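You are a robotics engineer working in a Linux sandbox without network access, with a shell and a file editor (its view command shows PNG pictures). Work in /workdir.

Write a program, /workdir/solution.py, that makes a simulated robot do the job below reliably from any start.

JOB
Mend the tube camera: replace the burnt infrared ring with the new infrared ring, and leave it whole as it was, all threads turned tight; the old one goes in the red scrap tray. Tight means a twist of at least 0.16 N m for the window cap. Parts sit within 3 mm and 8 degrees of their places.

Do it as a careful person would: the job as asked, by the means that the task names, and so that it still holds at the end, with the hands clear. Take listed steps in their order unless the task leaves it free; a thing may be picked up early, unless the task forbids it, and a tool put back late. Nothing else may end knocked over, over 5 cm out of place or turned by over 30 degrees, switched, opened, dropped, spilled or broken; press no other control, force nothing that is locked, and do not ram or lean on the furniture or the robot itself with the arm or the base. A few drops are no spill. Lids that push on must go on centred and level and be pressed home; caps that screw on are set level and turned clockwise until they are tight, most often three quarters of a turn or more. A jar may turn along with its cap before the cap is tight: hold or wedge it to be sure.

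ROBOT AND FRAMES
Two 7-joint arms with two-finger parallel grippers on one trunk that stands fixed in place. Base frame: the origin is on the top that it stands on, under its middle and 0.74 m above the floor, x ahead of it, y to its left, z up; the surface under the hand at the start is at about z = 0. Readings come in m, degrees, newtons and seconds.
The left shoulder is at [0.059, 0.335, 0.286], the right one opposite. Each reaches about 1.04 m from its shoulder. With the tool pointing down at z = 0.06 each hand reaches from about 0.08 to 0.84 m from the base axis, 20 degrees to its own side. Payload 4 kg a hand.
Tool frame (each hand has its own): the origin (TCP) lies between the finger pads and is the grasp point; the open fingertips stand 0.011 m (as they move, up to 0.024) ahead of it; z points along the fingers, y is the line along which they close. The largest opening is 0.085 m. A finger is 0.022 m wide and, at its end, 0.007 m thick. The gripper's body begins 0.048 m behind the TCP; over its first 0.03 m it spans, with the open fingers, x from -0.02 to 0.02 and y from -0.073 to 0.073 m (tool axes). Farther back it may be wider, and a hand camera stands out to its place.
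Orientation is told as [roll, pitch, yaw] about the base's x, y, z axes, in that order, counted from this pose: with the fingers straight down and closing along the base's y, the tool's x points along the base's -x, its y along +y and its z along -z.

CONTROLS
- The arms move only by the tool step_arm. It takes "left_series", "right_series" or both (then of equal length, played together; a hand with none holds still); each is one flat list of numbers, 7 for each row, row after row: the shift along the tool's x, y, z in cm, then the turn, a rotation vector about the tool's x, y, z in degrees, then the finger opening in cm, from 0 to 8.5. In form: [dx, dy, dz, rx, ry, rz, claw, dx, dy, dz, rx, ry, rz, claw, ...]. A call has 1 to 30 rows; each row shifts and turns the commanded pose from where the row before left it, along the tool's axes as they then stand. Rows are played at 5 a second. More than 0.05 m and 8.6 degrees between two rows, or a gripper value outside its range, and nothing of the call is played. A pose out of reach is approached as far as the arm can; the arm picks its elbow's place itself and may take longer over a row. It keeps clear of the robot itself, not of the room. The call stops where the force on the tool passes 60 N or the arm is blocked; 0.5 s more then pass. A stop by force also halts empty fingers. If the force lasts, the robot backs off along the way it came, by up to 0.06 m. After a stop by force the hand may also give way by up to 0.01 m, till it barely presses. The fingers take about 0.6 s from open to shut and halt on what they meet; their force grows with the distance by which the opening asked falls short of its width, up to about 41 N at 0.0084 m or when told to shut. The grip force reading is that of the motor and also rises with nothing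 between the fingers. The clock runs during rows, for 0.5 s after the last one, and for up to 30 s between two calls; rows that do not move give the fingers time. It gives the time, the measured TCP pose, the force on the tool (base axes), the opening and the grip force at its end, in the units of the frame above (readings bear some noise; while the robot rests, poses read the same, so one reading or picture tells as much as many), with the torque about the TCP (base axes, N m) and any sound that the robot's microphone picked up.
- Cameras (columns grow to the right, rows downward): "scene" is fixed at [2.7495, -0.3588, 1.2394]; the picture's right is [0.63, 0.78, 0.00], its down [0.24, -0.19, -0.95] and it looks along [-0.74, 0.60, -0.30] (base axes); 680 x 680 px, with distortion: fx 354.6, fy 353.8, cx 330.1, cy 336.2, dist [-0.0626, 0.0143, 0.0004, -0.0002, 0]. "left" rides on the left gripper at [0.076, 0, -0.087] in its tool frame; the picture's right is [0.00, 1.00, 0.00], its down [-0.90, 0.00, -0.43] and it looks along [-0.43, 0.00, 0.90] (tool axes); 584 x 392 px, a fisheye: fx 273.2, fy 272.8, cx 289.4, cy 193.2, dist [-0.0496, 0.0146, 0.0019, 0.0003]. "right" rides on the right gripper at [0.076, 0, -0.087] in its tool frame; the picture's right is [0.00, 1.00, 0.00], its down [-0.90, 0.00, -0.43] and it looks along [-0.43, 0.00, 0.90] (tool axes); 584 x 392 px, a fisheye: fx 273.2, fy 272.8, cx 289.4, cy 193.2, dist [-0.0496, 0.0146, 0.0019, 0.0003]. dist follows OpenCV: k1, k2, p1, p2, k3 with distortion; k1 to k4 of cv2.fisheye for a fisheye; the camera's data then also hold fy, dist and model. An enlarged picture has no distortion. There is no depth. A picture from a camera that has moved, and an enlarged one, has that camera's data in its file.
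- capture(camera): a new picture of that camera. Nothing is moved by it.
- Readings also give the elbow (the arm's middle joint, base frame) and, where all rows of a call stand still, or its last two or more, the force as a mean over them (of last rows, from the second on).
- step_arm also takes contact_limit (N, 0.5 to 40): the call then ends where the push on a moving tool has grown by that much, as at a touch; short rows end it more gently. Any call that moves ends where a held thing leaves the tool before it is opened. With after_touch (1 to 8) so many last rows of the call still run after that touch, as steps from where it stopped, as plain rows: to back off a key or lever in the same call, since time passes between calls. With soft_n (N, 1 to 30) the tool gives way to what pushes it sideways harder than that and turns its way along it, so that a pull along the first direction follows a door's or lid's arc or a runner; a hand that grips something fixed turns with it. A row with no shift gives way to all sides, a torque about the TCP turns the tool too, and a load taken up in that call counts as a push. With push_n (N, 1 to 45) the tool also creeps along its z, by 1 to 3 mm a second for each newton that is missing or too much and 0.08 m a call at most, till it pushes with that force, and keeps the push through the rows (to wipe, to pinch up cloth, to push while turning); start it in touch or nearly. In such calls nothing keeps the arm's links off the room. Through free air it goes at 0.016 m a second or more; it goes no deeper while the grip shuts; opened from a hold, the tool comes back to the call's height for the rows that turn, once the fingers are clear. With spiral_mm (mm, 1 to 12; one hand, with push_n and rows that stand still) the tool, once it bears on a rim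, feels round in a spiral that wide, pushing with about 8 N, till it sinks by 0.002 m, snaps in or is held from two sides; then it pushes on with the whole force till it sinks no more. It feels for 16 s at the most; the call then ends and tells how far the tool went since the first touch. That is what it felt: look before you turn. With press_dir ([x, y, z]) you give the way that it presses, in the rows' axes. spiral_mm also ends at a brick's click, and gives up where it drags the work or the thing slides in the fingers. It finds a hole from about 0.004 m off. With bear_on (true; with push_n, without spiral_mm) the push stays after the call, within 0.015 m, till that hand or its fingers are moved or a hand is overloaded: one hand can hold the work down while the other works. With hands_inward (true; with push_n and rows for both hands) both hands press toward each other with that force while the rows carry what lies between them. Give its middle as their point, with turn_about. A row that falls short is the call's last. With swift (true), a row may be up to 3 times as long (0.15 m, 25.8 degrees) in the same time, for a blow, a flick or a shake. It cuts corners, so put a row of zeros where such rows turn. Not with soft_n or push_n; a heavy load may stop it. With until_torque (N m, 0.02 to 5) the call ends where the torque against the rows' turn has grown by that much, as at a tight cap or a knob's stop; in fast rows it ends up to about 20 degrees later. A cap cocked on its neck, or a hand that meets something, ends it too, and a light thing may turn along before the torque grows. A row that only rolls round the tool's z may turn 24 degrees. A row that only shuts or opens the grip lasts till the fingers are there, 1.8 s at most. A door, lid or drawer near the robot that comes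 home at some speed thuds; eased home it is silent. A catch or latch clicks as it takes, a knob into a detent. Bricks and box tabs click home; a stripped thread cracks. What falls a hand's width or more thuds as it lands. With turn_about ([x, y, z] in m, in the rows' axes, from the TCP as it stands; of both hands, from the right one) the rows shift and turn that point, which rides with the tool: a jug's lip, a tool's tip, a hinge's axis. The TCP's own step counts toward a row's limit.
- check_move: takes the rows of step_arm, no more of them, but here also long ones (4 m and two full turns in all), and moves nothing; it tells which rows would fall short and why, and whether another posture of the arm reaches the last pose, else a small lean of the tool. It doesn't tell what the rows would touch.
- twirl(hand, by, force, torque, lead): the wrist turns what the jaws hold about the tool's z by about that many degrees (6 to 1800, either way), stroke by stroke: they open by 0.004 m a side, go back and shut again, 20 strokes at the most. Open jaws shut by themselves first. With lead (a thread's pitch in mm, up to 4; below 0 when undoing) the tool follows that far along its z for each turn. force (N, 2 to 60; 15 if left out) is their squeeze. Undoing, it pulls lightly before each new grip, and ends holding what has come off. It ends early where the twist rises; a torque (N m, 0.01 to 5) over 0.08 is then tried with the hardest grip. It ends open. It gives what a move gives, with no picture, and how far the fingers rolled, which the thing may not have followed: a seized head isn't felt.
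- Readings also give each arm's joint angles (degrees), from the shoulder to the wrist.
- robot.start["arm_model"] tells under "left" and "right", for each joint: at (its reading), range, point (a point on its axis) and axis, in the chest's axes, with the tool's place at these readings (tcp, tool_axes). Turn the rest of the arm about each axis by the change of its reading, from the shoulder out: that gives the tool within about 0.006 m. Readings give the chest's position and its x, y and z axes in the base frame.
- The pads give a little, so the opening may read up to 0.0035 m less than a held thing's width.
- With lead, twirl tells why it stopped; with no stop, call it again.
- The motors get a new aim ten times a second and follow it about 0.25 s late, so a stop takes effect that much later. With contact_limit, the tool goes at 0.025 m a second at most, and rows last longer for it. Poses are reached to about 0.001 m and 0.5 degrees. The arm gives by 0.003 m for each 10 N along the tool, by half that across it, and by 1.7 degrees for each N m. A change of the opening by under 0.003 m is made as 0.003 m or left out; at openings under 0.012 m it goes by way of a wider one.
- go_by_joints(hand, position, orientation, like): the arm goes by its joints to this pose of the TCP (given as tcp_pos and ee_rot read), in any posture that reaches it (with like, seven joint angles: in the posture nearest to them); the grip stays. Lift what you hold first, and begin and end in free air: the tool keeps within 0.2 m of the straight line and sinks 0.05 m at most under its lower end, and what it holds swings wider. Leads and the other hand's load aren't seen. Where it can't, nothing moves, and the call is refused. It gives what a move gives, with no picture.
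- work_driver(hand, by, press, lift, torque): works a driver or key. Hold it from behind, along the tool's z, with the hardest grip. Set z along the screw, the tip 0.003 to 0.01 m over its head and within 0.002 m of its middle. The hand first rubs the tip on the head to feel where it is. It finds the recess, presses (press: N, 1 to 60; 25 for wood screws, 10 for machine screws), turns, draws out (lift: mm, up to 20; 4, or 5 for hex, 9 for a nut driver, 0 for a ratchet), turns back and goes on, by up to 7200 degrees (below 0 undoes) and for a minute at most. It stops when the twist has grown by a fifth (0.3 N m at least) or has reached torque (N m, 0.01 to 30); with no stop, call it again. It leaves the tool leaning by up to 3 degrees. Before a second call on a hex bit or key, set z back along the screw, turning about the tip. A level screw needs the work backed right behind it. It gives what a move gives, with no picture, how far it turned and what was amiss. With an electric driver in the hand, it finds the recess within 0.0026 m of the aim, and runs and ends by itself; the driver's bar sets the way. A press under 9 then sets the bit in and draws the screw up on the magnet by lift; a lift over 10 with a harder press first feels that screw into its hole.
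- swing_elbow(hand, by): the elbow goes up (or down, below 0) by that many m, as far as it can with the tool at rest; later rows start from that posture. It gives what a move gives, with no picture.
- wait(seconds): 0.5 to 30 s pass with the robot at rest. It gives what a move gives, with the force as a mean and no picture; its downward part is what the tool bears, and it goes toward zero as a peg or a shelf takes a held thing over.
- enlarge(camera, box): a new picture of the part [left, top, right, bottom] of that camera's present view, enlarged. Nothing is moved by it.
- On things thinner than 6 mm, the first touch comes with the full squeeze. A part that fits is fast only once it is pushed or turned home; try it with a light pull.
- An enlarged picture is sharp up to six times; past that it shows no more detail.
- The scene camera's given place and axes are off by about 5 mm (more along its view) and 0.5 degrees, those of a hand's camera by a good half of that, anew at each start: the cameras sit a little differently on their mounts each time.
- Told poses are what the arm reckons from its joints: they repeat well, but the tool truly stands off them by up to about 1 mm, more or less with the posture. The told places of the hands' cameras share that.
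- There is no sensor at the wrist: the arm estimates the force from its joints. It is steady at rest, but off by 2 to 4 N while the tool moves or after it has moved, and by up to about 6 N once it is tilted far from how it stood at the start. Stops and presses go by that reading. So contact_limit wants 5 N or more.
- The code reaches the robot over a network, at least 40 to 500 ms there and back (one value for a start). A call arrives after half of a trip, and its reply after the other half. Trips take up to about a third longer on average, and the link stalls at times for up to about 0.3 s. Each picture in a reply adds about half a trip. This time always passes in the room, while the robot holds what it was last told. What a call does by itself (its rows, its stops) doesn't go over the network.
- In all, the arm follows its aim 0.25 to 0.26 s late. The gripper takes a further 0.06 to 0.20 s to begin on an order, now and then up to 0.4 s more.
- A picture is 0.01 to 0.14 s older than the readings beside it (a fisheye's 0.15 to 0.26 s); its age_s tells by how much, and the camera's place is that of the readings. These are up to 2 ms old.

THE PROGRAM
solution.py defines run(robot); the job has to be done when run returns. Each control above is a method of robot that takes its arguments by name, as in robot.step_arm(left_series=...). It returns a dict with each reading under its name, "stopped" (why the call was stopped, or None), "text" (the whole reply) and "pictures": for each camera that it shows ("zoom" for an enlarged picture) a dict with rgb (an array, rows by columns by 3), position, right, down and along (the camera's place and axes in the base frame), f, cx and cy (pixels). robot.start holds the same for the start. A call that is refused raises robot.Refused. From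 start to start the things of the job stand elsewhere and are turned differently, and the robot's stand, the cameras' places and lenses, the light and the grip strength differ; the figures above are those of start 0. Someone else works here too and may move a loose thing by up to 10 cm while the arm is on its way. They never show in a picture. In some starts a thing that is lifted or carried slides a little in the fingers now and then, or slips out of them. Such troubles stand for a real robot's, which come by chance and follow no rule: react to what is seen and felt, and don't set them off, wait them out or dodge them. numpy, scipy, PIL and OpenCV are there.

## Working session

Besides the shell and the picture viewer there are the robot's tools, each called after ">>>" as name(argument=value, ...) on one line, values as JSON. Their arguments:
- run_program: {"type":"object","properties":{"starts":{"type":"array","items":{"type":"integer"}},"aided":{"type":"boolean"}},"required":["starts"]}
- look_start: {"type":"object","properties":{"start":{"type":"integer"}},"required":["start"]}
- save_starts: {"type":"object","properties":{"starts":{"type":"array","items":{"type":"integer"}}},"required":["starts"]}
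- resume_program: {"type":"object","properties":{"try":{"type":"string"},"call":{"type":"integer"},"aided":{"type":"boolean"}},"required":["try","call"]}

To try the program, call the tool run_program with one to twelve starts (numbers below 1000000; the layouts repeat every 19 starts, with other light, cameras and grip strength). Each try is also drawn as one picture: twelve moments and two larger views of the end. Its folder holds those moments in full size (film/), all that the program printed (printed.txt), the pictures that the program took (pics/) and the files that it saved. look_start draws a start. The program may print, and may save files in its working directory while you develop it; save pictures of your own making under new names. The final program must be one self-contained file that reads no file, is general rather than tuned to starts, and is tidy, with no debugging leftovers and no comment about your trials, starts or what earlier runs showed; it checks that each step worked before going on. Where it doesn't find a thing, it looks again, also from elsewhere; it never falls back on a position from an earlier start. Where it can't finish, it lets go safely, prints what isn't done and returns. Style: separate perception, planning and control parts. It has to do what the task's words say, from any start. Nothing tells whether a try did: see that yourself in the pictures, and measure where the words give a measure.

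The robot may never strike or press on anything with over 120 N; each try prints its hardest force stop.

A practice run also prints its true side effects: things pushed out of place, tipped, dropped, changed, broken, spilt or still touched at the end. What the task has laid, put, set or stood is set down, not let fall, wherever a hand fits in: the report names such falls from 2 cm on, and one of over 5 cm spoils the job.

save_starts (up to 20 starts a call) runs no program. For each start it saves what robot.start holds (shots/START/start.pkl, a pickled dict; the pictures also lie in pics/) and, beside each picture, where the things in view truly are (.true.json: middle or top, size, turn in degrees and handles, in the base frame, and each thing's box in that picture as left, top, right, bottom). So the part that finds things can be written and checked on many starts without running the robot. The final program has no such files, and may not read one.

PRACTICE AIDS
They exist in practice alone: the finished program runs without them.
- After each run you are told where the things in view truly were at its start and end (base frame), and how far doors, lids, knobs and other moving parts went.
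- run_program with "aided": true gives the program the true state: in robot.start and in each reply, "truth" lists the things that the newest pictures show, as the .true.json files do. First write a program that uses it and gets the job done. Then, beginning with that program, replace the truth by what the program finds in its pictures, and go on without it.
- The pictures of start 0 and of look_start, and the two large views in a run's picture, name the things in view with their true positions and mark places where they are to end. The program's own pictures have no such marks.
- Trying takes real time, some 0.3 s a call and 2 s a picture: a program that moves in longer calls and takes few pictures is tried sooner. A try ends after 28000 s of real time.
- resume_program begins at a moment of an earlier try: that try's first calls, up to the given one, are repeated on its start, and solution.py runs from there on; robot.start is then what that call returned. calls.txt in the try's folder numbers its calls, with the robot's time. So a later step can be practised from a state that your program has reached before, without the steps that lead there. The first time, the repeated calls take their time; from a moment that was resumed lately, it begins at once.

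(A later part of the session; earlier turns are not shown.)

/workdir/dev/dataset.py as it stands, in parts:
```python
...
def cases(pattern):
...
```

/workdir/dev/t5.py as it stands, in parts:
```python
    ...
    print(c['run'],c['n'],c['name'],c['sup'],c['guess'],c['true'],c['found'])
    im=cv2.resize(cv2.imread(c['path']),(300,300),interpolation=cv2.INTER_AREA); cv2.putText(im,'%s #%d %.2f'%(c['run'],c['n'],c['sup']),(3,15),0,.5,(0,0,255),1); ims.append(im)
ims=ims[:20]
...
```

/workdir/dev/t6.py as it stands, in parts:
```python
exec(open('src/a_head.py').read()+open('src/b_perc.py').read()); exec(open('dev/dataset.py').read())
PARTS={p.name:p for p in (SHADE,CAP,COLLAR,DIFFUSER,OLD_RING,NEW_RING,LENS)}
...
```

>>> run_program(starts=[21,23,26,28,30,31,32,33,34,35,27,36], aided=true)

```text
start 21: the program ran to its end; ended at 641 s after 264 calls; force stops 0; side effects: none; picture: runs/020_start21/film.png
truly, at the start (base frame, m): tube camera middle [0.468, -0.016, 0.067], turned 51.0 degrees; new infrared ring middle [0.651, 0.057, 0.015], turned -6.0 degrees; window cap middle [0.468, -0.016, 0.111], turned 51.0 degrees; sun shade middle [0.468, -0.016, 0.111], turned 51.0 degrees; red scrap tray top [0.547, 0.116, 0.013], turned 91.0 degrees; tube camera leaflet middle [0.219, -0.067, 0.133], turned 85.0 degrees; red scrap tray middle [0.547, 0.116, 0.02], turned 91.0 degrees; grey job board middle [0.519, -0.112, 0.005], turned 91.0 degrees
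truly, at the end (base frame, m): tube camera middle [0.472, -0.023, 0.067], turned 56.0 degrees; new infrared ring middle [0.472, -0.023, 0.103], turned -62.0 degrees; lamp diffuser middle [0.472, -0.022, 0.113], turned 58.0 degrees; lens collar middle [0.472, -0.023, 0.123], turned 57.0 degrees; window cap middle [0.472, -0.023, 0.111], turned 56.0 degrees; sun shade middle [0.472, -0.023, 0.111], turned 51.0 degrees; burnt infrared ring middle [0.546, 0.117, 0.019], turned 16.0 degrees; red scrap tray top [0.546, 0.118, 0.013], turned 91.0 degrees; grey job board middle [0.519, -0.111, 0.005], turned 91.0 degrees; tube camera leaflet middle [0.219, -0.067, 0.133], turned 85.0 degrees; red scrap tray middle [0.546, 0.118, 0.02], turned 91.0 degrees
The tube camera is mended and the burnt ring lies in the scrap tray.
REAL 2169 s, calls 264

start 23: the program ran to its end; ended at 498 s after 278 calls; force stops 0; side effects: none; picture: runs/020_start23/film.png
truly, at the start (base frame, m): tube camera middle [0.491, -0.067, 0.067], turned 98.0 degrees; new infrared ring middle [0.483, 0.079, 0.015], turned -149.0 degrees; window cap middle [0.491, -0.067, 0.111], turned 98.0 degrees; sun shade middle [0.491, -0.067, 0.111], turned 98.0 degrees; red scrap tray top [0.52, 0.184, 0.013], turned 90.0 degrees; grey job board middle [0.491, -0.045, 0.005], turned 90.0 degrees; tube camera leaflet middle [0.196, -0.015, 0.133], turned 93.0 degrees; red scrap tray middle [0.52, 0.184, 0.02], turned 90.0 degrees
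truly, at the end (base frame, m): tube camera middle [0.49, -0.069, 0.067], turned 100.0 degrees; new infrared ring middle [0.49, -0.069, 0.103], turned -170.0 degrees; lamp diffuser middle [0.49, -0.07, 0.113], turned 100.0 degrees; lens collar middle [0.49, -0.078, 0.127], turned 105.0 degrees; window cap middle [0.409, 0.019, 0.031], turned -79.0 degrees; sun shade middle [0.576, 0.053, 0.041], turned 102.0 degrees; burnt infrared ring middle [0.52, 0.184, 0.019], turned 60.0 degrees; red scrap tray top [0.52, 0.184, 0.013], turned 90.0 degrees; grey job board middle [0.49, -0.044, 0.005], turned 90.0 degrees; tube camera leaflet middle [0.196, -0.015, 0.133], turned 93.0 degrees; red scrap tray middle [0.52, 0.184, 0.02], turned 90.0 degrees
Could not fit the lens collar: the lens collar is nowhere to be seen.
Not done: fit the lens collar; screw the window cap tight; press on the sun shade; leave the tube camera in its place.
REAL 1936 s, calls 278

start 26: the program ran to its end; ended at 113 s after 75 calls; force stops 0; side effects: none; picture: runs/020_start26/film.png
truly, at the start (base frame, m): tube camera middle [0.602, -0.066, 0.067], turned 89.0 degrees; new infrared ring middle [0.521, 0.126, 0.015], turned 28.0 degrees; window cap middle [0.602, -0.066, 0.111], turned 89.0 degrees; sun shade middle [0.602, -0.066, 0.111], turned 89.0 degrees; red scrap tray top [0.44, -0.018, 0.013], turned -165.0 degrees; tube camera leaflet middle [0.203, 0.029, 0.133], turned 86.0 degrees; red scrap tray middle [0.44, -0.018, 0.02], turned -165.0 degrees; grey job board middle [0.534, -0.034, 0.005], turned 91.0 degrees
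truly, at the end (base frame, m): tube camera middle [0.586, 0.0, 0.067], turned 89.0 degrees; new infrared ring middle [0.521, 0.126, 0.015], turned 28.0 degrees; window cap middle [0.586, 0.0, 0.111], turned 89.0 degrees; sun shade middle [0.586, 0.0, 0.112], turned 92.0 degrees; red scrap tray top [0.44, -0.018, 0.013], turned -165.0 degrees; grey job board middle [0.534, -0.034, 0.004], turned 91.0 degrees; red scrap tray middle [0.44, -0.018, 0.02], turned -165.0 degrees; tube camera leaflet middle [0.203, 0.029, 0.133], turned 86.0 degrees
Could not take off the sun shade: the left hand fell short of its goal (None).
Not done: take off the sun shade; unscrew the window cap; take off the lens collar; take off the lamp diffuser; lay the burnt ring in the scrap tray; fit the new ring; fit the lamp diffuser; fit the lens collar; screw the window cap tight; press on the sun shade; leave the tube camera in its place.
REAL 292 s, calls 75

start 28: the program ran to its end; ended at 484 s after 238 calls; force stops 0; side effects: none; picture: runs/020_start28/film.png
truly, at the start (base frame, m): tube camera middle [0.51, -0.062, 0.067], turned 121.0 degrees; new infrared ring middle [0.453, 0.062, 0.015], turned -151.0 degrees; window cap middle [0.51, -0.062, 0.111], turned 121.0 degrees; sun shade middle [0.51, -0.062, 0.111], turned 121.0 degrees; red scrap tray top [0.636, 0.095, 0.013], turned -149.0 degrees; tube camera leaflet middle [0.266, 0.017, 0.133], turned 85.0 degrees; grey job board middle [0.54, 0.0, 0.005], turned 90.0 degrees; red scrap tray middle [0.636, 0.095, 0.02], turned -149.0 degrees
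truly, at the end (base frame, m): tube camera middle [0.513, -0.065, 0.067], turned 123.0 degrees; new infrared ring middle [0.512, -0.065, 0.103], turned -87.0 degrees; lamp diffuser middle [0.512, -0.065, 0.113], turned 122.0 degrees; lens collar middle [0.535, 0.03, 0.015], turned 153.0 degrees; window cap middle [0.608, 0.216, 0.031], turned -57.0 degrees; sun shade middle [0.51, 0.156, 0.041], turned 124.0 degrees; burnt infrared ring middle [0.631, 0.102, 0.019], turned 23.0 degrees; red scrap tray top [0.635, 0.096, 0.013], turned -149.0 degrees; grey job board middle [0.54, 0.0, 0.005], turned 90.0 degrees; red scrap tray middle [0.635, 0.096, 0.02], turned -149.0 degrees; tube camera leaflet middle [0.266, 0.017, 0.133], turned 85.0 degrees
Could not fit the lens collar: the lens collar does not go on.
Not done: fit the lens collar; screw the window cap tight; press on the sun shade; leave the tube camera in its place.
REAL 1848 s, calls 238

start 30: the program ran to its end; ended at 665 s after 307 calls; force stops 0; side effects: none; picture: runs/020_start30/film.png
truly, at the start (base frame, m): tube camera middle [0.478, -0.058, 0.067], turned 98.0 degrees; new infrared ring middle [0.612, 0.116, 0.015], turned -120.0 degrees; window cap middle [0.478, -0.058, 0.111], turned 98.0 degrees; sun shade middle [0.478, -0.058, 0.111], turned 98.0 degrees; red scrap tray top [0.525, 0.208, 0.013], turned 90.0 degrees; red scrap tray middle [0.525, 0.208, 0.02], turned 90.0 degrees; grey job board middle [0.494, -0.02, 0.005], turned 90.0 degrees; tube camera leaflet middle [0.219, -0.023, 0.133], turned 91.0 degrees
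truly, at the end (base frame, m): tube camera middle [0.478, -0.065, 0.067], turned 102.0 degrees; new infrared ring middle [0.477, -0.065, 0.103], turned -108.0 degrees; lamp diffuser middle [0.478, -0.064, 0.113], turned 103.0 degrees; lens collar middle [0.478, -0.065, 0.123], turned -1.0 degrees; window cap middle [0.478, -0.065, 0.111], turned -79.0 degrees; sun shade middle [0.478, -0.065, 0.111], turned 101.0 degrees; burnt infrared ring middle [0.525, 0.208, 0.019], turned 61.0 degrees; red scrap tray top [0.524, 0.209, 0.013], turned 90.0 degrees; grey job board middle [0.494, -0.019, 0.005], turned 90.0 degrees; tube camera leaflet middle [0.219, -0.023, 0.133], turned 91.0 degrees; red scrap tray middle [0.524, 0.209, 0.02], turned 90.0 degrees; orange t-shirt middle [0.189, -0.519, 0.046], its own corners (two of the hem, then the upper outer ends) [[0.145, -0.618, 0.002], [0.164, -0.585, 0.001], [0.229, -0.616, 0.03], [0.214, -0.616, 0.004]], the middle of its top edge [0.21, -0.46, 0.078], 12% lying open
The tube camera is mended and the burnt ring lies in the scrap tray.
REAL 2734 s, calls 307

start 31: the program ran to its end; ended at 541 s after 300 calls; force stops 0; side effects: none; picture: runs/020_start31/film.png
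truly, at the start (base frame, m): tube camera middle [0.584, -0.064, 0.067], turned 84.0 degrees; new infrared ring middle [0.648, 0.058, 0.015], turned -61.0 degrees; window cap middle [0.584, -0.064, 0.111], turned 84.0 degrees; sun shade middle [0.584, -0.064, 0.111], turned 84.0 degrees; red scrap tray top [0.576, 0.209, 0.013], turned 89.0 degrees; red scrap tray middle [0.576, 0.209, 0.02], turned 89.0 degrees; tube camera leaflet middle [0.218, 0.005, 0.133], turned 80.0 degrees; grey job board middle [0.542, -0.018, 0.005], turned 89.0 degrees
truly, at the end (base frame, m): tube camera middle [0.549, -0.046, 0.067], turned 82.0 degrees; new infrared ring middle [0.549, -0.046, 0.102], turned -126.0 degrees; lamp diffuser middle [0.549, -0.047, 0.112], turned 85.0 degrees; lens collar middle [0.549, -0.055, 0.127], turned 78.0 degrees; window cap middle [0.456, 0.174, 0.03], turned -58.0 degrees; sun shade middle [0.512, 0.078, 0.041], turned 65.0 degrees; burnt infrared ring middle [0.577, 0.208, 0.018], turned 122.0 degrees; red scrap tray top [0.576, 0.209, 0.013], turned 89.0 degrees; grey job board middle [0.541, -0.018, 0.004], turned 89.0 degrees; tube camera leaflet middle [0.218, 0.005, 0.133], turned 80.0 degrees; red scrap tray middle [0.576, 0.209, 0.02], turned 89.0 degrees
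Could not fit the lens collar: the lens collar is nowhere to be seen.
Not done: fit the lens collar; screw the window cap tight; press on the sun shade; leave the tube camera in its place.
REAL 1942 s, calls 300

start 32: the program ran to its end; ended at 490 s after 297 calls; force stops 0; side effects: none; picture: runs/020_start32/film.png
truly, at the start (base frame, m): tube camera middle [0.443, -0.063, 0.067], turned 142.0 degrees; new infrared ring middle [0.454, 0.074, 0.015], turned -153.0 degrees; window cap middle [0.443, -0.063, 0.111], turned 142.0 degrees; sun shade middle [0.443, -0.063, 0.111], turned 142.0 degrees; red scrap tray top [0.558, 0.147, 0.013], turned -100.0 degrees; red scrap tray middle [0.558, 0.147, 0.02], turned -100.0 degrees; tube camera leaflet middle [0.232, 0.019, 0.133], turned 88.0 degrees; grey job board middle [0.493, -0.034, 0.005], turned 90.0 degrees
truly, at the end (base frame, m): tube camera middle [0.446, -0.066, 0.067], turned 145.0 degrees; new infrared ring middle [0.447, -0.066, 0.103], turned -95.0 degrees; lamp diffuser middle [0.446, -0.066, 0.113], turned 144.0 degrees; lens collar middle [0.445, -0.075, 0.127], turned 130.0 degrees; window cap middle [0.423, 0.175, 0.031], turned -34.0 degrees; sun shade middle [0.542, 0.025, 0.041], turned 143.0 degrees; burnt infrared ring middle [0.558, 0.146, 0.019], turned 94.0 degrees; red scrap tray top [0.558, 0.148, 0.013], turned -100.0 degrees; grey job board middle [0.493, -0.033, 0.005], turned 90.0 degrees; tube camera leaflet middle [0.232, 0.019, 0.133], turned 88.0 degrees; red scrap tray middle [0.558, 0.148, 0.02], turned -100.0 degrees; orange t-shirt middle [0.189, -0.519, 0.046], its own corners (two of the hem, then the upper outer ends) [[0.145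, -0.618, 0.002], [0.164, -0.585, 0.001], [0.229, -0.616, 0.03], [0.214, -0.616, 0.004]], the middle of its top edge [0.21, -0.46, 0.078], 12% lying open
Could not fit the lens collar: the lens collar is nowhere to be seen.
Not done: fit the lens collar; screw the window cap tight; press on the sun shade; leave the tube camera in its place.
REAL 1881 s, calls 297

start 33: the program ran to its end; ended at 721 s after 338 calls; force stops 0; side effects: none; picture: runs/020_start33/film.png
truly, at the start (base frame, m): tube camera middle [0.605, -0.136, 0.067], turned 107.0 degrees; new infrared ring middle [0.623, -0.034, 0.015], turned -166.0 degrees; window cap middle [0.605, -0.136, 0.111], turned 107.0 degrees; sun shade middle [0.605, -0.136, 0.111], turned 107.0 degrees; red scrap tray top [0.509, -0.011, 0.013], turned 109.0 degrees; red scrap tray middle [0.509, -0.011, 0.02], turned 109.0 degrees; tube camera leaflet middle [0.215, -0.028, 0.133], turned 94.0 degrees; grey job board middle [0.532, -0.13, 0.005], turned 92.0 degrees
truly, at the end (base frame, m): tube camera middle [0.606, -0.138, 0.067], turned 100.0 degrees; new infrared ring middle [0.606, -0.138, 0.103], turned 133.0 degrees; lamp diffuser middle [0.607, -0.138, 0.113], turned 102.0 degrees; lens collar middle [0.606, -0.138, 0.123], turned 104.0 degrees; window cap middle [0.606, -0.138, 0.111], turned -78.0 degrees; sun shade middle [0.606, -0.138, 0.111], turned 106.0 degrees; burnt infrared ring middle [0.507, -0.012, 0.019], turned 163.0 degrees; red scrap tray top [0.508, -0.011, 0.013], turned 109.0 degrees; grey job board middle [0.532, -0.13, 0.005], turned 92.0 degrees; red scrap tray middle [0.508, -0.011, 0.02], turned 109.0 degrees; tube camera leaflet middle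 [0.215, -0.028, 0.133], turned 94.0 degrees
The tube camera is mended and the burnt ring lies in the scrap tray.
REAL 4784 s, calls 338

start 34: the program ran to its end; ended at 643 s after 271 calls; force stops 0; side effects: none; picture: runs/020_start34/film.png
truly, at the start (base frame, m): tube camera middle [0.456, -0.052, 0.067], turned 94.0 degrees; new infrared ring middle [0.448, 0.094, 0.015], turned 167.0 degrees; window cap middle [0.456, -0.052, 0.111], turned 94.0 degrees; sun shade middle [0.456, -0.052, 0.111], turned 94.0 degrees; red scrap tray top [0.585, 0.19, 0.013], turned -126.0 degrees; grey job board middle [0.512, -0.028, 0.005], turned 89.0 degrees; tube camera leaflet middle [0.219, 0.02, 0.133], turned 78.0 degrees; red scrap tray middle [0.585, 0.19, 0.02], turned -126.0 degrees
truly, at the end (base frame, m): tube camera middle [0.457, -0.06, 0.067], turned 102.0 degrees; new infrared ring middle [0.457, -0.06, 0.103], turned 130.0 degrees; lens collar middle [0.456, -0.06, 0.123], turned 107.0 degrees; window cap middle [0.457, -0.06, 0.111], turned -80.0 degrees; sun shade middle [0.457, -0.06, 0.111], turned 99.0 degrees; burnt infrared ring middle [0.589, 0.198, 0.019], turned 114.0 degrees; red scrap tray top [0.585, 0.192, 0.013], turned -127.0 degrees; grey job board middle [0.512, -0.027, 0.005], turned 89.0 degrees; tube camera leaflet middle [0.219, 0.02, 0.133], turned 78.0 degrees; red scrap tray middle [0.585, 0.192, 0.02], turned -127.0 degrees; orange t-shirt middle [0.189, -0.519, 0.046], its own corners (two of the hem, then the upper outer ends) [[0.145, -0.618, 0.002], [0.164, -0.585, 0.001], [0.229, -0.616, 0.03], [0.214, -0.616, 0.004]], the middle of its top edge [0.21, -0.46, 0.078], 12% lying open
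The tube camera is mended and the burnt ring lies in the scrap tray.
REAL 2395 s, calls 271

start 35: the program ran to its end; ended at 678 s after 299 calls; force stops 0; side effects: none; picture: runs/020_start35/film.png
truly, at the start (base frame, m): tube camera middle [0.479, -0.064, 0.067], turned 134.0 degrees; new infrared ring middle [0.629, 0.068, 0.015], turned -125.0 degrees; window cap middle [0.479, -0.064, 0.111], turned 134.0 degrees; sun shade middle [0.479, -0.064, 0.111], turned 134.0 degrees; red scrap tray top [0.47, 0.084, 0.013], turned 140.0 degrees; red scrap tray middle [0.47, 0.084, 0.02], turned 140.0 degrees; grey job board middle [0.522, 0.001, 0.005], turned 89.0 degrees; tube camera leaflet middle [0.203, -0.036, 0.133], turned 93.0 degrees; orange t-shirt middle [0.189, -0.519, 0.046], its own corners (two of the hem, then the upper outer ends) [[0.145, -0.618, 0.002], [0.164, -0.585, 0.001], [0.229, -0.616, 0.03], [0.214, -0.616, 0.004]], the middle of its top edge [0.21, -0.46, 0.078], 12% lying open
truly, at the end (base frame, m): tube camera middle [0.483, -0.07, 0.067], turned 124.0 degrees; new infrared ring middle [0.483, -0.069, 0.103], turned -145.0 degrees; lamp diffuser middle [0.483, -0.069, 0.113], turned 124.0 degrees; lens collar middle [0.482, -0.069, 0.123], turned 124.0 degrees; window cap middle [0.483, -0.07, 0.111], turned 154.0 degrees; sun shade middle [0.483, -0.07, 0.111], turned 146.0 degrees; burnt infrared ring middle [0.471, 0.089, 0.019], turned 144.0 degrees; red scrap tray top [0.469, 0.084, 0.013], turned 140.0 degrees; grey job board middle [0.521, 0.001, 0.005], turned 89.0 degrees; red scrap tray middle [0.469, 0.084, 0.02], turned 140.0 degrees; tube camera leaflet middle [0.203, -0.036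, 0.133], turned 93.0 degrees; orange t-shirt middle [0.189, -0.519, 0.046], its own corners (two of the hem, then the upper outer ends) [[0.145, -0.618, 0.002], [0.164, -0.585, 0.001], [0.229, -0.616, 0.03], [0.214, -0.616, 0.004]], the middle of its top edge [0.21, -0.46, 0.078], 12% lying open
The tube camera is mended and the burnt ring lies in the scrap tray.
REAL 2432 s, calls 299

start 27: the program ran to its end; ended at 695 s after 280 calls; force stops 0; side effects: none; picture: runs/020_start27/film.png
truly, at the start (base frame, m): tube camera middle [0.498, -0.057, 0.067], turned 104.0 degrees; new infrared ring middle [0.649, 0.025, 0.015], turned 134.0 degrees; window cap middle [0.498, -0.057, 0.111], turned 104.0 degrees; sun shade middle [0.498, -0.057, 0.111], turned 104.0 degrees; red scrap tray top [0.489, 0.08, 0.013], turned -28.0 degrees; red scrap tray middle [0.489, 0.08, 0.02], turned -28.0 degrees; tube camera leaflet middle [0.229, 0.016, 0.133], turned 74.0 degrees; grey job board middle [0.537, -0.008, 0.005], turned 90.0 degrees
truly, at the end (base frame, m): tube camera middle [0.498, -0.06, 0.067], turned 101.0 degrees; new infrared ring middle [0.499, -0.06, 0.103], turned 132.0 degrees; lamp diffuser middle [0.499, -0.06, 0.113], turned 102.0 degrees; lens collar middle [0.499, -0.06, 0.123], turned 103.0 degrees; window cap middle [0.498, -0.06, 0.111], turned -42.0 degrees; sun shade middle [0.498, -0.06, 0.111], turned 104.0 degrees; burnt infrared ring middle [0.492, 0.09, 0.019], turned 123.0 degrees; red scrap tray top [0.488, 0.08, 0.013], turned -28.0 degrees; grey job board middle [0.536, -0.008, 0.005], turned 90.0 degrees; red scrap tray middle [0.488, 0.08, 0.02], turned -28.0 degrees; tube camera leaflet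 middle [0.229, 0.016, 0.133], turned 74.0 degrees
The tube camera is mended and the burnt ring lies in the scrap tray.
REAL 2834 s, calls 280

start 36: the program ran to its end; ended at 5 s after 3 calls; force stops 0; side effects: none; picture: runs/020_start36/film.png
truly, at the start (base frame, m): tube camera middle [0.455, -0.157, 0.067], turned 49.0 degrees; new infrared ring middle [0.639, 0.078, 0.015], turned 158.0 degrees; window cap middle [0.455, -0.157, 0.111], turned 49.0 degrees; sun shade middle [0.455, -0.157, 0.111], turned 49.0 degrees; red scrap tray top [0.497, 0.031, 0.013], turned 93.0 degrees; red scrap tray middle [0.497, 0.031, 0.02], turned 93.0 degrees; grey job board middle [0.53, -0.129, 0.005], turned 88.0 degrees; tube camera leaflet middle [0.233, -0.033, 0.133], turned 100.0 degrees
truly, at the end (base frame, m): tube camera middle [0.455, -0.157, 0.067], turned 49.0 degrees; new infrared ring middle [0.639, 0.078, 0.015], turned 158.0 degrees; window cap middle [0.455, -0.157, 0.111], turned 49.0 degrees; sun shade middle [0.455, -0.157, 0.111], turned 49.0 degrees; red scrap tray top [0.497, 0.031, 0.013], turned 93.0 degrees; red scrap tray middle [0.497, 0.031, 0.02], turned 93.0 degrees; grey job board middle [0.53, -0.129, 0.005], turned 88.0 degrees; tube camera leaflet middle [0.233, -0.033, 0.133], turned 100.0 degrees; orange t-shirt middle [0.189, -0.619, 0.046], its own corners (two of the hem, then the upper outer ends) [[0.145, -0.718, 0.002], [0.164, -0.685, 0.001], [0.229, -0.716, 0.03], [0.214, -0.716, 0.004]], the middle of its top edge [0.21, -0.56, 0.078], 12% lying open
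Could not find the tube camera, the new ring and the tray: the right hand fell short of its goal (None).
Not done: find the tube camera, the new ring and the tray; take hold of the tube camera; bring the tube camera within reach; measure the tube camera; take off the sun shade; unscrew the window cap; take off the lens collar; take off the lamp diffuser; lay the burnt ring in the scrap tray; fit the new ring; fit the lamp diffuser; fit the lens collar; screw the window cap tight; press on the sun shade; leave the tube camera in its place.
REAL 4 s, calls 3
```

```bash
cd /workdir; cat runs/020_start36/log.txt | cut -c1-250; tail -32 runs/020_start26/log.txt | cut -c1-200
```

```text
> survey 
   #1 T3 t3 r step n12  p[ 0.4601 -0.3744  0.2869] r[ -0.1   0.  -68.2] F[-1.7 -1.2  0.3] Tz0.10 w85.2 g0.0 j7 -175  
< survey RAISED Trouble the right hand fell short of its goal (None)
Could not find the tube camera, the new ring and the tray: the right hand fell short of its goal (None).
Not done: find the tube camera, the new ring and the tray; take hold of the tube camera; bring the tube camera within reach; measure the tube camera; take off the sun shade; unscrew the window cap; take off the lens collar; take off the lamp diffuser
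> let_go 
   #2 T4 t4 l step n3  p[0.5434 0.0269 0.3079] r[0.  0.  0.1] F[-0.1 -0.1  0. ] Tz0.01 w85.2 g0.1 j7 142  
   #3 T4 t4 l step n1  p[0.5434 0.0269 0.3079] r[0.  0.  0.1] F[ 0.  -0.1  0. ] Tz0.00 w85.2 g0.1 j7 142  
REAL 4 s, calls 3
  #54 MEAS sun shade guess [ 0.5855 -0.      0.0828] -> [ 0.5854 -0.0003  0.0802] lean [0. 0.] sup 0.98 lamp 0.0 true [0.586 0.    0.079] yaw 89.0 tilt 0 ERR [-0.6 -0.3  1.2] ARGS 0.008 0.008 False
   #55 T195 t84 l step n9  p[0.5858 0.0004 0.1888] r[  0.3  29.9 147.7] F[ 0.2 -0.5 -0.3] Tz-0.04 w75.2 g0.0 j7 10  
> grasp sun shade [ 0.5854 -0.0003  0.0802]
   #56 T199 t84 l step n1  p[ 0.5849 -0.0004  0.1883] r[  0.2  29.8 147.5] F[ 0.7 -0.9  0.4] Tz-0.02 w75.2 g0.1 j7 10  
   #57 T213 t88 l step n17 {'contact_limit': 6.0} p[ 0.5852 -0.0008  0.1373] r[  0.2  29.8 147.5] F[0.8 0.5 0.6] Tz-0.09 w75.2 g0.0 j7 11  
   #58 T220 t90 l step n3  p[ 0.5855 -0.0003  0.1376] r[  0.3  29.9 147.5] F[1.2 1.2 2.1] Tz-0.12 w58.1 g39.4 j7 11  
< grasp True
   #59 T226 t92 l step n3  p[ 0.5851 -0.0002  0.1379] r[  0.2  29.8 147.5] F[ 1.6  1.3 -6.9] Tz0.06 w58.1 g39.1 j7 11  
   #60 T230 t92 r step n2  p[ 0.5856 -0.0057  0.0562] r[  0.   82.2 -90.3] F[-2.2 -2.9  7.6] Tz-0.37 w51.7 g40.5 j7 115  
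   #61 T235 t94 l step n3  p[ 0.5861 -0.0005  0.1385] r[  0.   29.6 147.4] F[  3.2   0.1 -15.8] Tz-0.03 w58.1 g39.1 j7 11  
   #62 T240 t95 r step n2  p[ 0.5858 -0.0055  0.0561] r[  0.1  82.4 -90.2] F[-4.6 -3.6 19.1] Tz-0.46 w51.7 g40.6 j7 115  
   #63 T245 t96 l step n3  p[ 0.5873 -0.0011  0.1525] r[  0.2  30.3 147.5] F[ 3.1 -0.1 -1. ] Tz-0.09 w58.1 g39.1 j7 11  ['heard: pop']
   #64 T252 t98 l step n4  p[ 0.585  -0.0002  0.1473] r[  0.1  29.9 147.4] F[ 5.9 -0.6  0. ] Tz-0.01 w58.1 g39.1 j7 11  
   #65 T258 t99 r step n3  p[ 0.5855 -0.0051  0.0557] r[  1.2  82.7 -89.4] F[-1.5 -1.1  1.4] Tz-0.56 w51.7 g40.7 j7 115  
   #66 T263 t100 l step n3  p[0.5832 0.0001 0.1393] r[  0.1  30.1 147.4] F[0.7 0.2 0.8] Tz-0.13 w74.8 g0.2 j7 11  
> settle_tube 
   #67 T267 t102 r step n3  p[ 0.5857 -0.0056  0.0558] r[  0.4  82.  -90. ] F[-0.4 -1.8  1.2] Tz-0.12 w62.7 g0.0 j7 115  
   #68 T268 t103 r step n1  p[ 0.5857 -0.0054  0.0557] r[  0.4  82.  -89.5] F[-0.6 -3.8  0.3] Tz-0.23 w62.7 g0.0 j7 114  
   #69 T272 t104 r step n3  p[ 0.5858 -0.0057  0.0559] r[  0.5  82.  -89.4] F[-1.2 -4.  -0.5] Tz-0.44 w51.7 g40.8 j7 114  
< pull_shade True
   #70 T275 t105 l step n1  p[0.5831 0.0003 0.1625] r[  0.1  30.1 147.5] F[ 1.2 -0.4  1.2] Tz-0.08 w74.8 g0.0 j7 10  
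< take_off RAISED Trouble the left hand fell short of its goal (None)
< remove RAISED Trouble the left hand fell short of its goal (None)
Could not take off the sun shade: the left hand fell short of its goal (None).
Not done: take off the sun shade; unscrew the window cap; take off the lens collar; take off the lamp diffuser; lay the burnt ring in the scrap tray; fit the new ring; fit the lamp diffuser; fit the l
> let_go 
   #71 T282 t107 l step n3  p[0.5834 0.0005 0.163 ] r[  0.1  30.2 147.4] F[ 1.1 -0.7  0.8] Tz-0.05 w84.7 g0.1 j7 10  
   #72 T286 t108 l step n2  p[0.583  0.0005 0.2203] r[  0.1  30.1 147.4] F[ 1.2 -0.5  1.2] Tz-0.09 w84.7 g0.0 j7 8  
   #73 T290 t110 r step n3  p[ 0.5859 -0.0057  0.0558] r[  0.4  82.  -89.5] F[-3.2 -2.   0.4] Tz-0.69 w84.7 g0.1 j7 114  
   #74 T291 t112 r step n6  p[ 0.5851 -0.0852  0.0611] r[  0.8  82.  -89.1] F[-0.2 -0.3  1. ] Tz-0.17 w84.7 g0.2 j7 114  
   #75 T292 t113 r step n3  p[ 0.5858 -0.1458  0.151 ] r[  0.2  81.8 -89.8] F[-1.4 -2.4  0.6] Tz-0.35 w84.7 g0.1 j7 108  
REAL 292 s, calls 75
```

```bash
cd /workdir && grep -A42 "> install lens collar" runs/020_start23/log.txt | cut -c1-190 | grep -v "best_yaw"; grep -A30 "> slide_on lens collar" runs/020_start31/log.txt | cut -c1-190 | head -14;  grep -A30 "> slide_on lens collar" runs/020_start32/log.txt | cut -c1-190 | head -14
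```

```text
> install lens collar
> pick_up lens collar
   #191 T1503 t403 l step n5  p[0.4149 0.1128 0.1567] r[-0.3 -0.2 70. ] F[ 0.8 -0.5  0. ] Tz-0.13 w41.2 g0.1 j7 62  
   #192 T1521 t407 l step n19 {'contact_limit': 6.0} p[0.4158 0.1127 0.0639] r[ 0.  -0.3 70.1] F[ 0.2 -0.4  2.1] Tz0.07 w41.2 g0.1 j7 56  
  #194 MEAS lens collar guess [0.4157 0.1126 0.0095] -> [0.4155 0.1132 0.0089] lean [0. 0.] sup 0.95 lamp 0.0 true [0.416 0.113 0.009] yaw 80.0 tilt 0 ERR [-0.5  0.2 -0.1] ARGS 0.012 0.006 F
> grasp lens collar [0.4155 0.1132 0.0089]
   #195 T1532 t410 l step n1  p[0.4159 0.1128 0.0641] r[ 0.  -0.3 70.1] F[ 0.2 -0.4  2. ] Tz0.08 w41.2 g0.0 j7 56  
   #196 T1547 t413 l step n13 {'contact_limit': 6.0} p[0.4164 0.1124 0.0309] r[ 0.  -0.3 70.1] F[ 1.1 -0.2  0.7] Tz-0.15 w41.2 g0.3 j7 54 STOP stopped in row 1 
   #197 T1551 t414 l step n1  p[0.4152 0.1135 0.0343] r[ 0.  -0.3 70.1] F[ 2.  -0.6  0. ] Tz-0.23 w41.2 g0.1 j7 55  
   #198 T1557 t415 l step n3  p[0.4153 0.1134 0.0344] r[ 0.  -0.3 70.1] F[ 1.6 -0.8  0.5] Tz-0.27 w21.6 g5.1 j7 55  
< grasp True
   #199 T1561 t416 l step n2  p[0.4156 0.1132 0.0497] r[-0.1 -0.3 70.1] F[ 1.  -0.5 -1. ] Tz-0.28 w21.6 g4.9 j7 55  
> fit lens collar
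> slide_on lens collar
   #200 T1570 t418 l step n3  p[0.4152 0.1149 0.1677] r[ 0.  -0.3 70.1] F[ 0.3 -0.7 -0.6] Tz-0.18 w21.6 g5.0 j7 63  
   #201 T1577 t420 l step n4  p[ 0.4906 -0.0086  0.1677] r[ 0.3  0.1 90.1] F[-0.2  0.4  0. ] Tz-0.25 w21.6 g5.2 j7 40  
  #203 MEAS lens guess [ 0.4915 -0.069   0.1247] -> [ 0.4908 -0.0687  0.1247] lean [0. 0.] sup 1.00 lamp 0.0 true [ 0.49  -0.069  0.125] yaw 100.0 tilt 0 ERR [ 0.8  0.3 -0.3] ARGS 0.008 0 Fa
  #205 MEAS lens collar guess [ 0.4905 -0.0081  0.1417] -> [0.4907 0.0034 0.1294] lean [ -1.5 -10.2] sup 0.61 lamp 0.0 true [ 0.49  -0.009  0.142] yaw 100.0 tilt 1 ERR [  0.7  12.4 -12.6] AR
   #206 T1596 t424 l step n2  p[ 0.4914 -0.073   0.1725] r[ 1.6 10.4 90.2] F[ 0.6  0.3 -0.2] Tz-0.19 w21.6 g5.7 j7 42  
   #207 T1605 t426 l step n7 {'contact_limit': 6.0} p[ 0.4918 -0.073   0.1541] r[ 1.6 10.4 90.2] F[ 0.5 -0.1  1. ] Tz0.16 w21.6 g5.3 j7 42  
< slide_on True
   #208 T1613 t428 l step n3  p[ 0.4915 -0.0729  0.1543] r[ 1.6 10.5 90.2] F[ 0.8 -0.9  0.5] Tz0.06 w41.6 g0.1 j7 42  
   #209 T1616 t428 l step n1  p[ 0.4914 -0.0731  0.1619] r[ 1.5 10.5 90.2] F[ 1.3 -1.2  0.2] Tz-0.10 w41.6 g0.1 j7 42  
   #210 T1622 t430 l step n2  p[ 0.4911 -0.0685  0.1739] r[ 0.   0.  90.1] F[ 0.4 -1.5 -1.4] Tz-0.09 w41.6 g0.0 j7 37  
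  #212 MEAS lens collar guess [ 0.4908 -0.0687  0.1197] -> NONE true [ 0.49  -0.08   0.116] yaw 104.0 tilt 25 ARGS 0.008 0.008 False
   #213 T1633 t432 l step n1  p[ 0.4912 -0.0681  0.1728] r[ 0.   0.  90.1] F[ 0.4 -0.7 -1. ] Tz-0.08 w41.2 g0.1 j7 37  
  #215 MEAS lens collar guess [ 0.4908 -0.0687  0.1197] -> NONE true [ 0.49  -0.08   0.116] yaw 104.0 tilt 25 ARGS 0.008 0.008 False
< fit RAISED Slipped the lens collar does not show on its seat
> find_slipped lens collar
   #216 T1644 t434 l step n1  p[ 0.4913 -0.0682  0.1728] r[ 0.   0.  90.1] F[ 0.5 -0.7 -1. ] Tz-0.08 w41.2 g0.0 j7 37  
  #218 MEAS lens collar guess [ 0.4908 -0.0687  0.1197] -> NONE true [ 0.49  -0.08   0.116] yaw 104.0 tilt 25 ARGS 0.008 0.008 False
> search lens collar
   #219 T1666 t439 l step n12  p[0.4699 0.0506 0.2998] r[-0.2 -0.2 -0.2] F[ 0.4 -0.6  0.1] Tz-0.24 w85.1 g0.1 j7 127  
  #221 capture
> spot_part lens collar 0.0045000000000000005
  #223 MEAS lens collar guess [ 0.536  -0.146   0.0045] -> NONE true [ 0.49  -0.08   0.116] yaw 104.0 tilt 25 ARGS 0.01 0.008 False
  #225 MEAS lens collar guess [0.589  0.052  0.0045] -> NONE true [ 0.49  -0.08   0.116] yaw 104.0 tilt 25 ARGS 0.01 0.008 False
  #227 MEAS lens collar guess [ 0.493  -0.139   0.0045] -> NONE true [ 0.49  -0.08   0.116] yaw 104.0 tilt 25 ARGS 0.01 0.008 False
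   #228 T1709 t448 l step n12  p[0.5258 0.0648 0.2898] r[ 0.4 -0.1 89.8] F[-0.2 -1.   0.6] Tz-0.17 w85.1 g0.0 j7 51  
   #229 T1723 t451 l step n12  p[0.5803 0.0799 0.2813] r[  0.   -0.1 179.9] F[-0.5 -0.2 -0.7] Tz-0.17 w85.1 g0.1 j7 -26  
  #231 capture
> slide_on lens collar
   #222 T1584 t456 l step n3  p[0.4394 0.0005 0.1677] r[ -0.1   0.  100.3] F[ 1.5 -0.2  1.3] Tz0.27 w21.7 g4.6 j7 28  
   #223 T1593 t458 l step n3  p[0.549  0.0135 0.1692] r[-0.1  0.  90.2] F[-1.  -0.4 -0.3] Tz0.17 w21.7 g4.6 j7 47  
  #225 MEAS lens guess [ 0.5494 -0.0458  0.1255] -> [ 0.549  -0.0458  0.1255] lean [0. 0.] sup 1.00 lamp 0.0 true [ 0.549 -0.046  0.125] yaw 82.0 tilt 0 ERR [0.  0.2 0.5] ARGS 0.008 0 False
  #227 MEAS lens collar guess [0.549  0.0136 0.1432] -> [0.5487 0.025  0.1305] lean [ -0.8 -10.5] sup 0.67 lamp 0.0 true [0.549 0.013 0.143] yaw 83.0 tilt 0 ERR [ -0.3  12.  -12.5] ARGS 0.00
   #228 T1612 t463 l step n2  p[ 0.5494 -0.0506  0.1736] r[ 0.9 10.3 90.3] F[ 1.9 -2.6  0.1] Tz0.09 w21.7 g4.8 j7 48  
   #229 T1619 t465 l step n6 {'contact_limit': 6.0} p[ 0.5495 -0.05    0.1553] r[ 0.9 10.3 90.3] F[ 0.6 -0.5  1.6] Tz0.25 w21.7 g5.1 j7 48  
< slide_on True
   #230 T1625 t466 l step n3  p[ 0.5496 -0.05    0.1565] r[ 0.9 10.3 90.3] F[ 0.7 -0.7  1. ] Tz0.22 w41.6 g0.1 j7 48  
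   #231 T1629 t467 l step n1  p[ 0.5495 -0.0499  0.1628] r[ 0.9 10.3 90.3] F[ 1.3 -0.1 -0.1] Tz0.28 w41.6 g0.0 j7 48  
   #232 T1634 t468 l step n2  p[ 0.5489 -0.045   0.1733] r[ 0.   0.3 89.8] F[-0.5 -1.  -0.7] Tz0.37 w41.6 g0.0 j7 44  
  #234 MEAS lens collar guess [ 0.549  -0.0458  0.1205] -> NONE true [ 0.549 -0.057  0.116] yaw 79.0 tilt 25 ARGS 0.008 0.008 False
   #235 T1648 t471 l step n1  p[ 0.55   -0.0455  0.1738] r[ 0.   0.3 89.8] F[-0.7 -1.  -0.3] Tz0.40 w41.6 g0.1 j7 44  
  #237 MEAS lens collar guess [ 0.549  -0.0458  0.1205] -> NONE true [ 0.55  -0.057  0.116] yaw 79.0 tilt 25 ARGS 0.008 0.008 False
> slide_on lens collar
   #201 T1448 t396 l step n3  p[0.4102 0.0231 0.168 ] r[-0.1  0.  59.9] F[-0.1 -1.3 -0.4] Tz0.30 w20.8 g0.1 j7 65  
< slide_on RAISED Slipped the lens collar slipped out of the fingers
< fit RAISED Slipped the lens collar slipped out of the fingers
> find_slipped lens collar
   #202 T1454 t397 l step n4  p[ 0.4454 -0.0662  0.1715] r[ 0.5 -0.4 90.3] F[ 0.  -0.6 -0.4] Tz0.17 w40.8 g0.0 j7 35  ['heard: thud']
  #204 MEAS lens collar guess [ 0.4454 -0.0656  0.1201] -> NONE true [0.411 0.023 0.009] yaw 94.0 tilt 0 ARGS 0.008 0.008 False
> search lens collar
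   #205 T1476 t401 l step n12  p[0.4709 0.0505 0.3006] r[-0.2 -0.2  0. ] F[-0.3 -1.  -1.6] Tz0.09 w84.8 g0.1 j7 129  
  #207 capture
> spot_part lens collar 0.0045000000000000005
  #209 MEAS lens collar guess [0.409  0.024  0.0045] -> [0.4094 0.0248 0.0113] lean [0. 0.] sup 0.89 lamp 0.0 true [0.411 0.023 0.009] yaw 94.0 tilt 0 ERR [-1.6  1.8  2.3] ARGS 0.01 0.008 Fa
< spot_part [0.4094 0.0248 0.0113]
> pick_up lens collar
```

```bash
cd /workdir && for s in 21 23 28 30 31 32 33 34 35 27; do echo "== $s"; awk '/> grasp lens collar/{f=1} f&&/ n3  p/{print "grip",$0; f=0}' runs/020_start$s/log.txt | sed 's/.* w\([0-9.]*\) g\([0-9.]*\).*/w\1 g\2/' | tr '\n' ' '; echo; grep "MEAS lens collar.*True$" runs/020_start$s/log.txt | sed 's/guess \[[^]]*\]//; s/lamp 0.0//; s/ARGS.*//; s/MEAS lens collar//' | cut -c1-160; done; grep -h "Slipped" runs/020_*/log.txt | sort | uniq -c
```

```text
== 21
w24.8 g16.5 w22.1 g6.1 
  #99   -> [0.5895 0.0173 0.0346] lean [0. 0.] sup 0.95  true [0.589 0.017 0.035] yaw 36.0 tilt 0 ERR [ 0.5  0.3 -0.4] 
  #203   -> [0.4745 0.0431 0.1409] lean [0. 0.] sup 0.51  true [0.473 0.042 0.142] yaw 56.0 tilt 0 ERR [ 1.5  1.1 -1.1] 
== 23
w24.4 g24.5 w21.6 g5.1 
  #101   -> [0.4161 0.1125 0.0342] lean [0. 0.] sup 0.90  true [0.416 0.113 0.034] yaw 80.0 tilt 0 ERR [ 0.1 -0.5  0.2] 
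  #205   -> [0.4907 0.0034 0.1294] lean [ -1.5 -10.2] sup 0.61  true [ 0.49  -0.009  0.142] yaw 100.0 tilt 1 ERR [  0.7  12.4 -12.6] 
== 28
w24.8 g19.2 w21.6 g4.7 
  #102   -> [0.5178 0.0357 0.0339] lean [0. 0.] sup 0.95  true [0.518 0.036 0.034] yaw 73.0 tilt 0 ERR [-0.2 -0.3 -0.1] 
  #206   -> NONE true [ 0.512 -0.004  0.141] yaw 123.0 tilt 0 
  #211   -> NONE true [ 0.513 -0.004  0.141] yaw 123.0 tilt 0 
  #216   -> NONE true [ 0.513 -0.004  0.141] yaw 123.0 tilt 0 
  #221   -> NONE true [ 0.513 -0.004  0.141] yaw 123.0 tilt 0 
  #226   -> NONE true [ 0.512 -0.005  0.141] yaw 123.0 tilt 0 
  #230   -> [0.5367 0.0307 0.0345] lean [0. 0.] sup 0.51  true [0.535 0.03  0.034] yaw 153.0 tilt 1 ERR [1.7 0.7 0.5] 
== 30
w24.4 g22.4 w41.3 g0.0 w21.6 g4.3 
  #104   -> [ 0.5846 -0.0121  0.0346] lean [0. 0.] sup 0.82  true [ 0.584 -0.013  0.035] yaw 90.0 tilt 0 ERR [ 0.6  0.9 -0.4] 
  #215   -> NONE true [ 0.478 -0.001  0.143] yaw 0.0 tilt 0 
  #220   -> NONE true [ 0.478 -0.001  0.143] yaw 0.0 tilt 0 
  #225   -> [ 0.4766 -0.0018  0.1437] lean [0. 0.] sup 0.52  true [ 0.478 -0.001  0.143] yaw 0.0 tilt 0 ERR [-1.4 -0.8  0.7] 
  #246   -> [ 0.4782 -0.0016  0.1465] lean [0.1 5.1] sup 0.83  true [ 0.478 -0.001  0.145] yaw -1.0 tilt 5 ERR [ 0.2 -0.6  1.5] 
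== 31
w24.8 g17.5 w22.0 g5.3 
  #116   -> [ 0.4399 -0.0006  0.0345] lean [0. 0.] sup 0.88  true [ 0.439 -0.001  0.034] yaw 93.0 tilt 0 ERR [0.9 0.4 0.5] 
  #227   -> [0.5487 0.025  0.1305] lean [ -0.8 -10.5] sup 0.67  true [0.549 0.013 0.143] yaw 83.0 tilt 0 ERR [ -0.3  12.  -12.5] 
== 32
w24.8 g26.1 w22.0 g4.6 w22.0 g5.1 
  #102   -> [0.4111 0.0244 0.0335] lean [0. 0.] sup 0.88  true [0.411 0.024 0.034] yaw 113.0 tilt 0 ERR [ 0.1  0.4 -0.5] 
  #224   -> [0.4456 0.0062 0.1293] lean [ -0.3 -11.3] sup 0.71  true [ 0.446 -0.006  0.142] yaw 124.0 tilt 0 ERR [ -0.4  12.2 -12.7] 
== 33
w24.3 g18.3 w21.1 g5.4 
  #113   -> [ 0.5841 -0.0846  0.0343] lean [0. 0.] sup 0.88  true [ 0.585 -0.085  0.034] yaw 103.0 tilt 0 ERR [-0.9  0.4  0.3] 
  #244   -> NONE true [ 0.467 -0.074  0.143] yaw 104.0 tilt 0 
  #249   -> [ 0.4643 -0.0757  0.1451] lean [0. 0.] sup 0.55  true [ 0.466 -0.074  0.143] yaw 104.0 tilt 0 ERR [-1.7 -1.7  2.1] 
  #270   -> [ 0.4651 -0.0734  0.1454] lean [-0.7  3.5] sup 0.84  true [ 0.466 -0.074  0.144] yaw 105.0 tilt 4 ERR [-0.9  0.6  1.4] 
== 34
w24.8 g17.3 w22.0 g4.7 
  #102   -> [0.4108 0.0366 0.0342] lean [0. 0.] sup 0.90  true [0.41  0.037 0.034] yaw 80.0 tilt 0 ERR [ 0.8 -0.4  0.2] 
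  #206   -> [0.4577 0.0028 0.1428] lean [0. 0.] sup 0.52  true [0.457 0.003 0.142] yaw 101.0 tilt 0 ERR [ 0.7 -0.2  0.8] 
== 35
w24.0 g19.7 w20.8 g5.7 
  #104   -> [0.5599 0.012  0.0342] lean [0. 0.] sup 0.82  true [0.56  0.012 0.034] yaw 144.0 tilt 0 ERR [-0.1  0.   0.2] 
  #227   -> NONE true [ 0.482 -0.009  0.142] yaw 135.0 tilt 0 
  #232   -> [ 0.483  -0.0084  0.1425] lean [0. 0.] sup 0.51  true [ 0.482 -0.009  0.143] yaw 135.0 tilt 0 ERR [ 1.   0.6 -0.5] 
== 27
w24.4 g20.2 w21.2 g5.4 
  #99   -> [0.5779 0.0177 0.0342] lean [0. 0.] sup 0.93  true [0.578 0.017 0.034] yaw -157.0 tilt 0 ERR [-0.1  0.7  0.2] 
  #209   -> [0.4969 0.0006 0.1427] lean [0. 0.] sup 0.52  true [0.498 0.001 0.142] yaw 104.0 tilt 0 ERR [-1.1 -0.4  0.7] 
      1 < fit RAISED Slipped the lamp diffuser slipped out of the fingers
      3 < fit RAISED Slipped the lens collar does not show on its seat
      1 < fit RAISED Slipped the lens collar slipped out of the fingers
      1 < slide_on RAISED Slipped the lamp diffuser slipped out of the fingers
      1 < slide_on RAISED Slipped the lens collar slipped out of the fingers
```

```bash
cd /workdir && cat > dev/mont.py <<'EOF'
import sys,cv2
exec(open('src/a_head.py').read()+open('src/b_perc.py').read()); exec(open('dev/dataset.py').read())
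def montage(cs,out,size=330,cols=4):
    tiles=[]
    for c in cs:
        im=cv2.resize(cv2.imread(c['path']),(size,size),interpolation=cv2.INTER_AREA)
        cv2.putText(im,'%s #%d %.2f'%(c['run'][4:],c['n'],c['sup']),(4,16),0,.5,(0,0,255),1); tiles.append(im)
    while len(tiles)%cols: tiles.append(tiles[0]*0)
    cv2.imwrite(out,np.vstack([np.hstack(tiles[i:i+cols]) for i in range(0,len(tiles),cols)]))
if __name__=='__main__':
    cs=[c for c in cases('runs/020_*') if c['name']=='lens collar' and c['args'] and c['args'][2]]
    montage(cs[:12],'pics/m1.png')
EOF
python3 dev/mont.py
```

```text
(no output)
```

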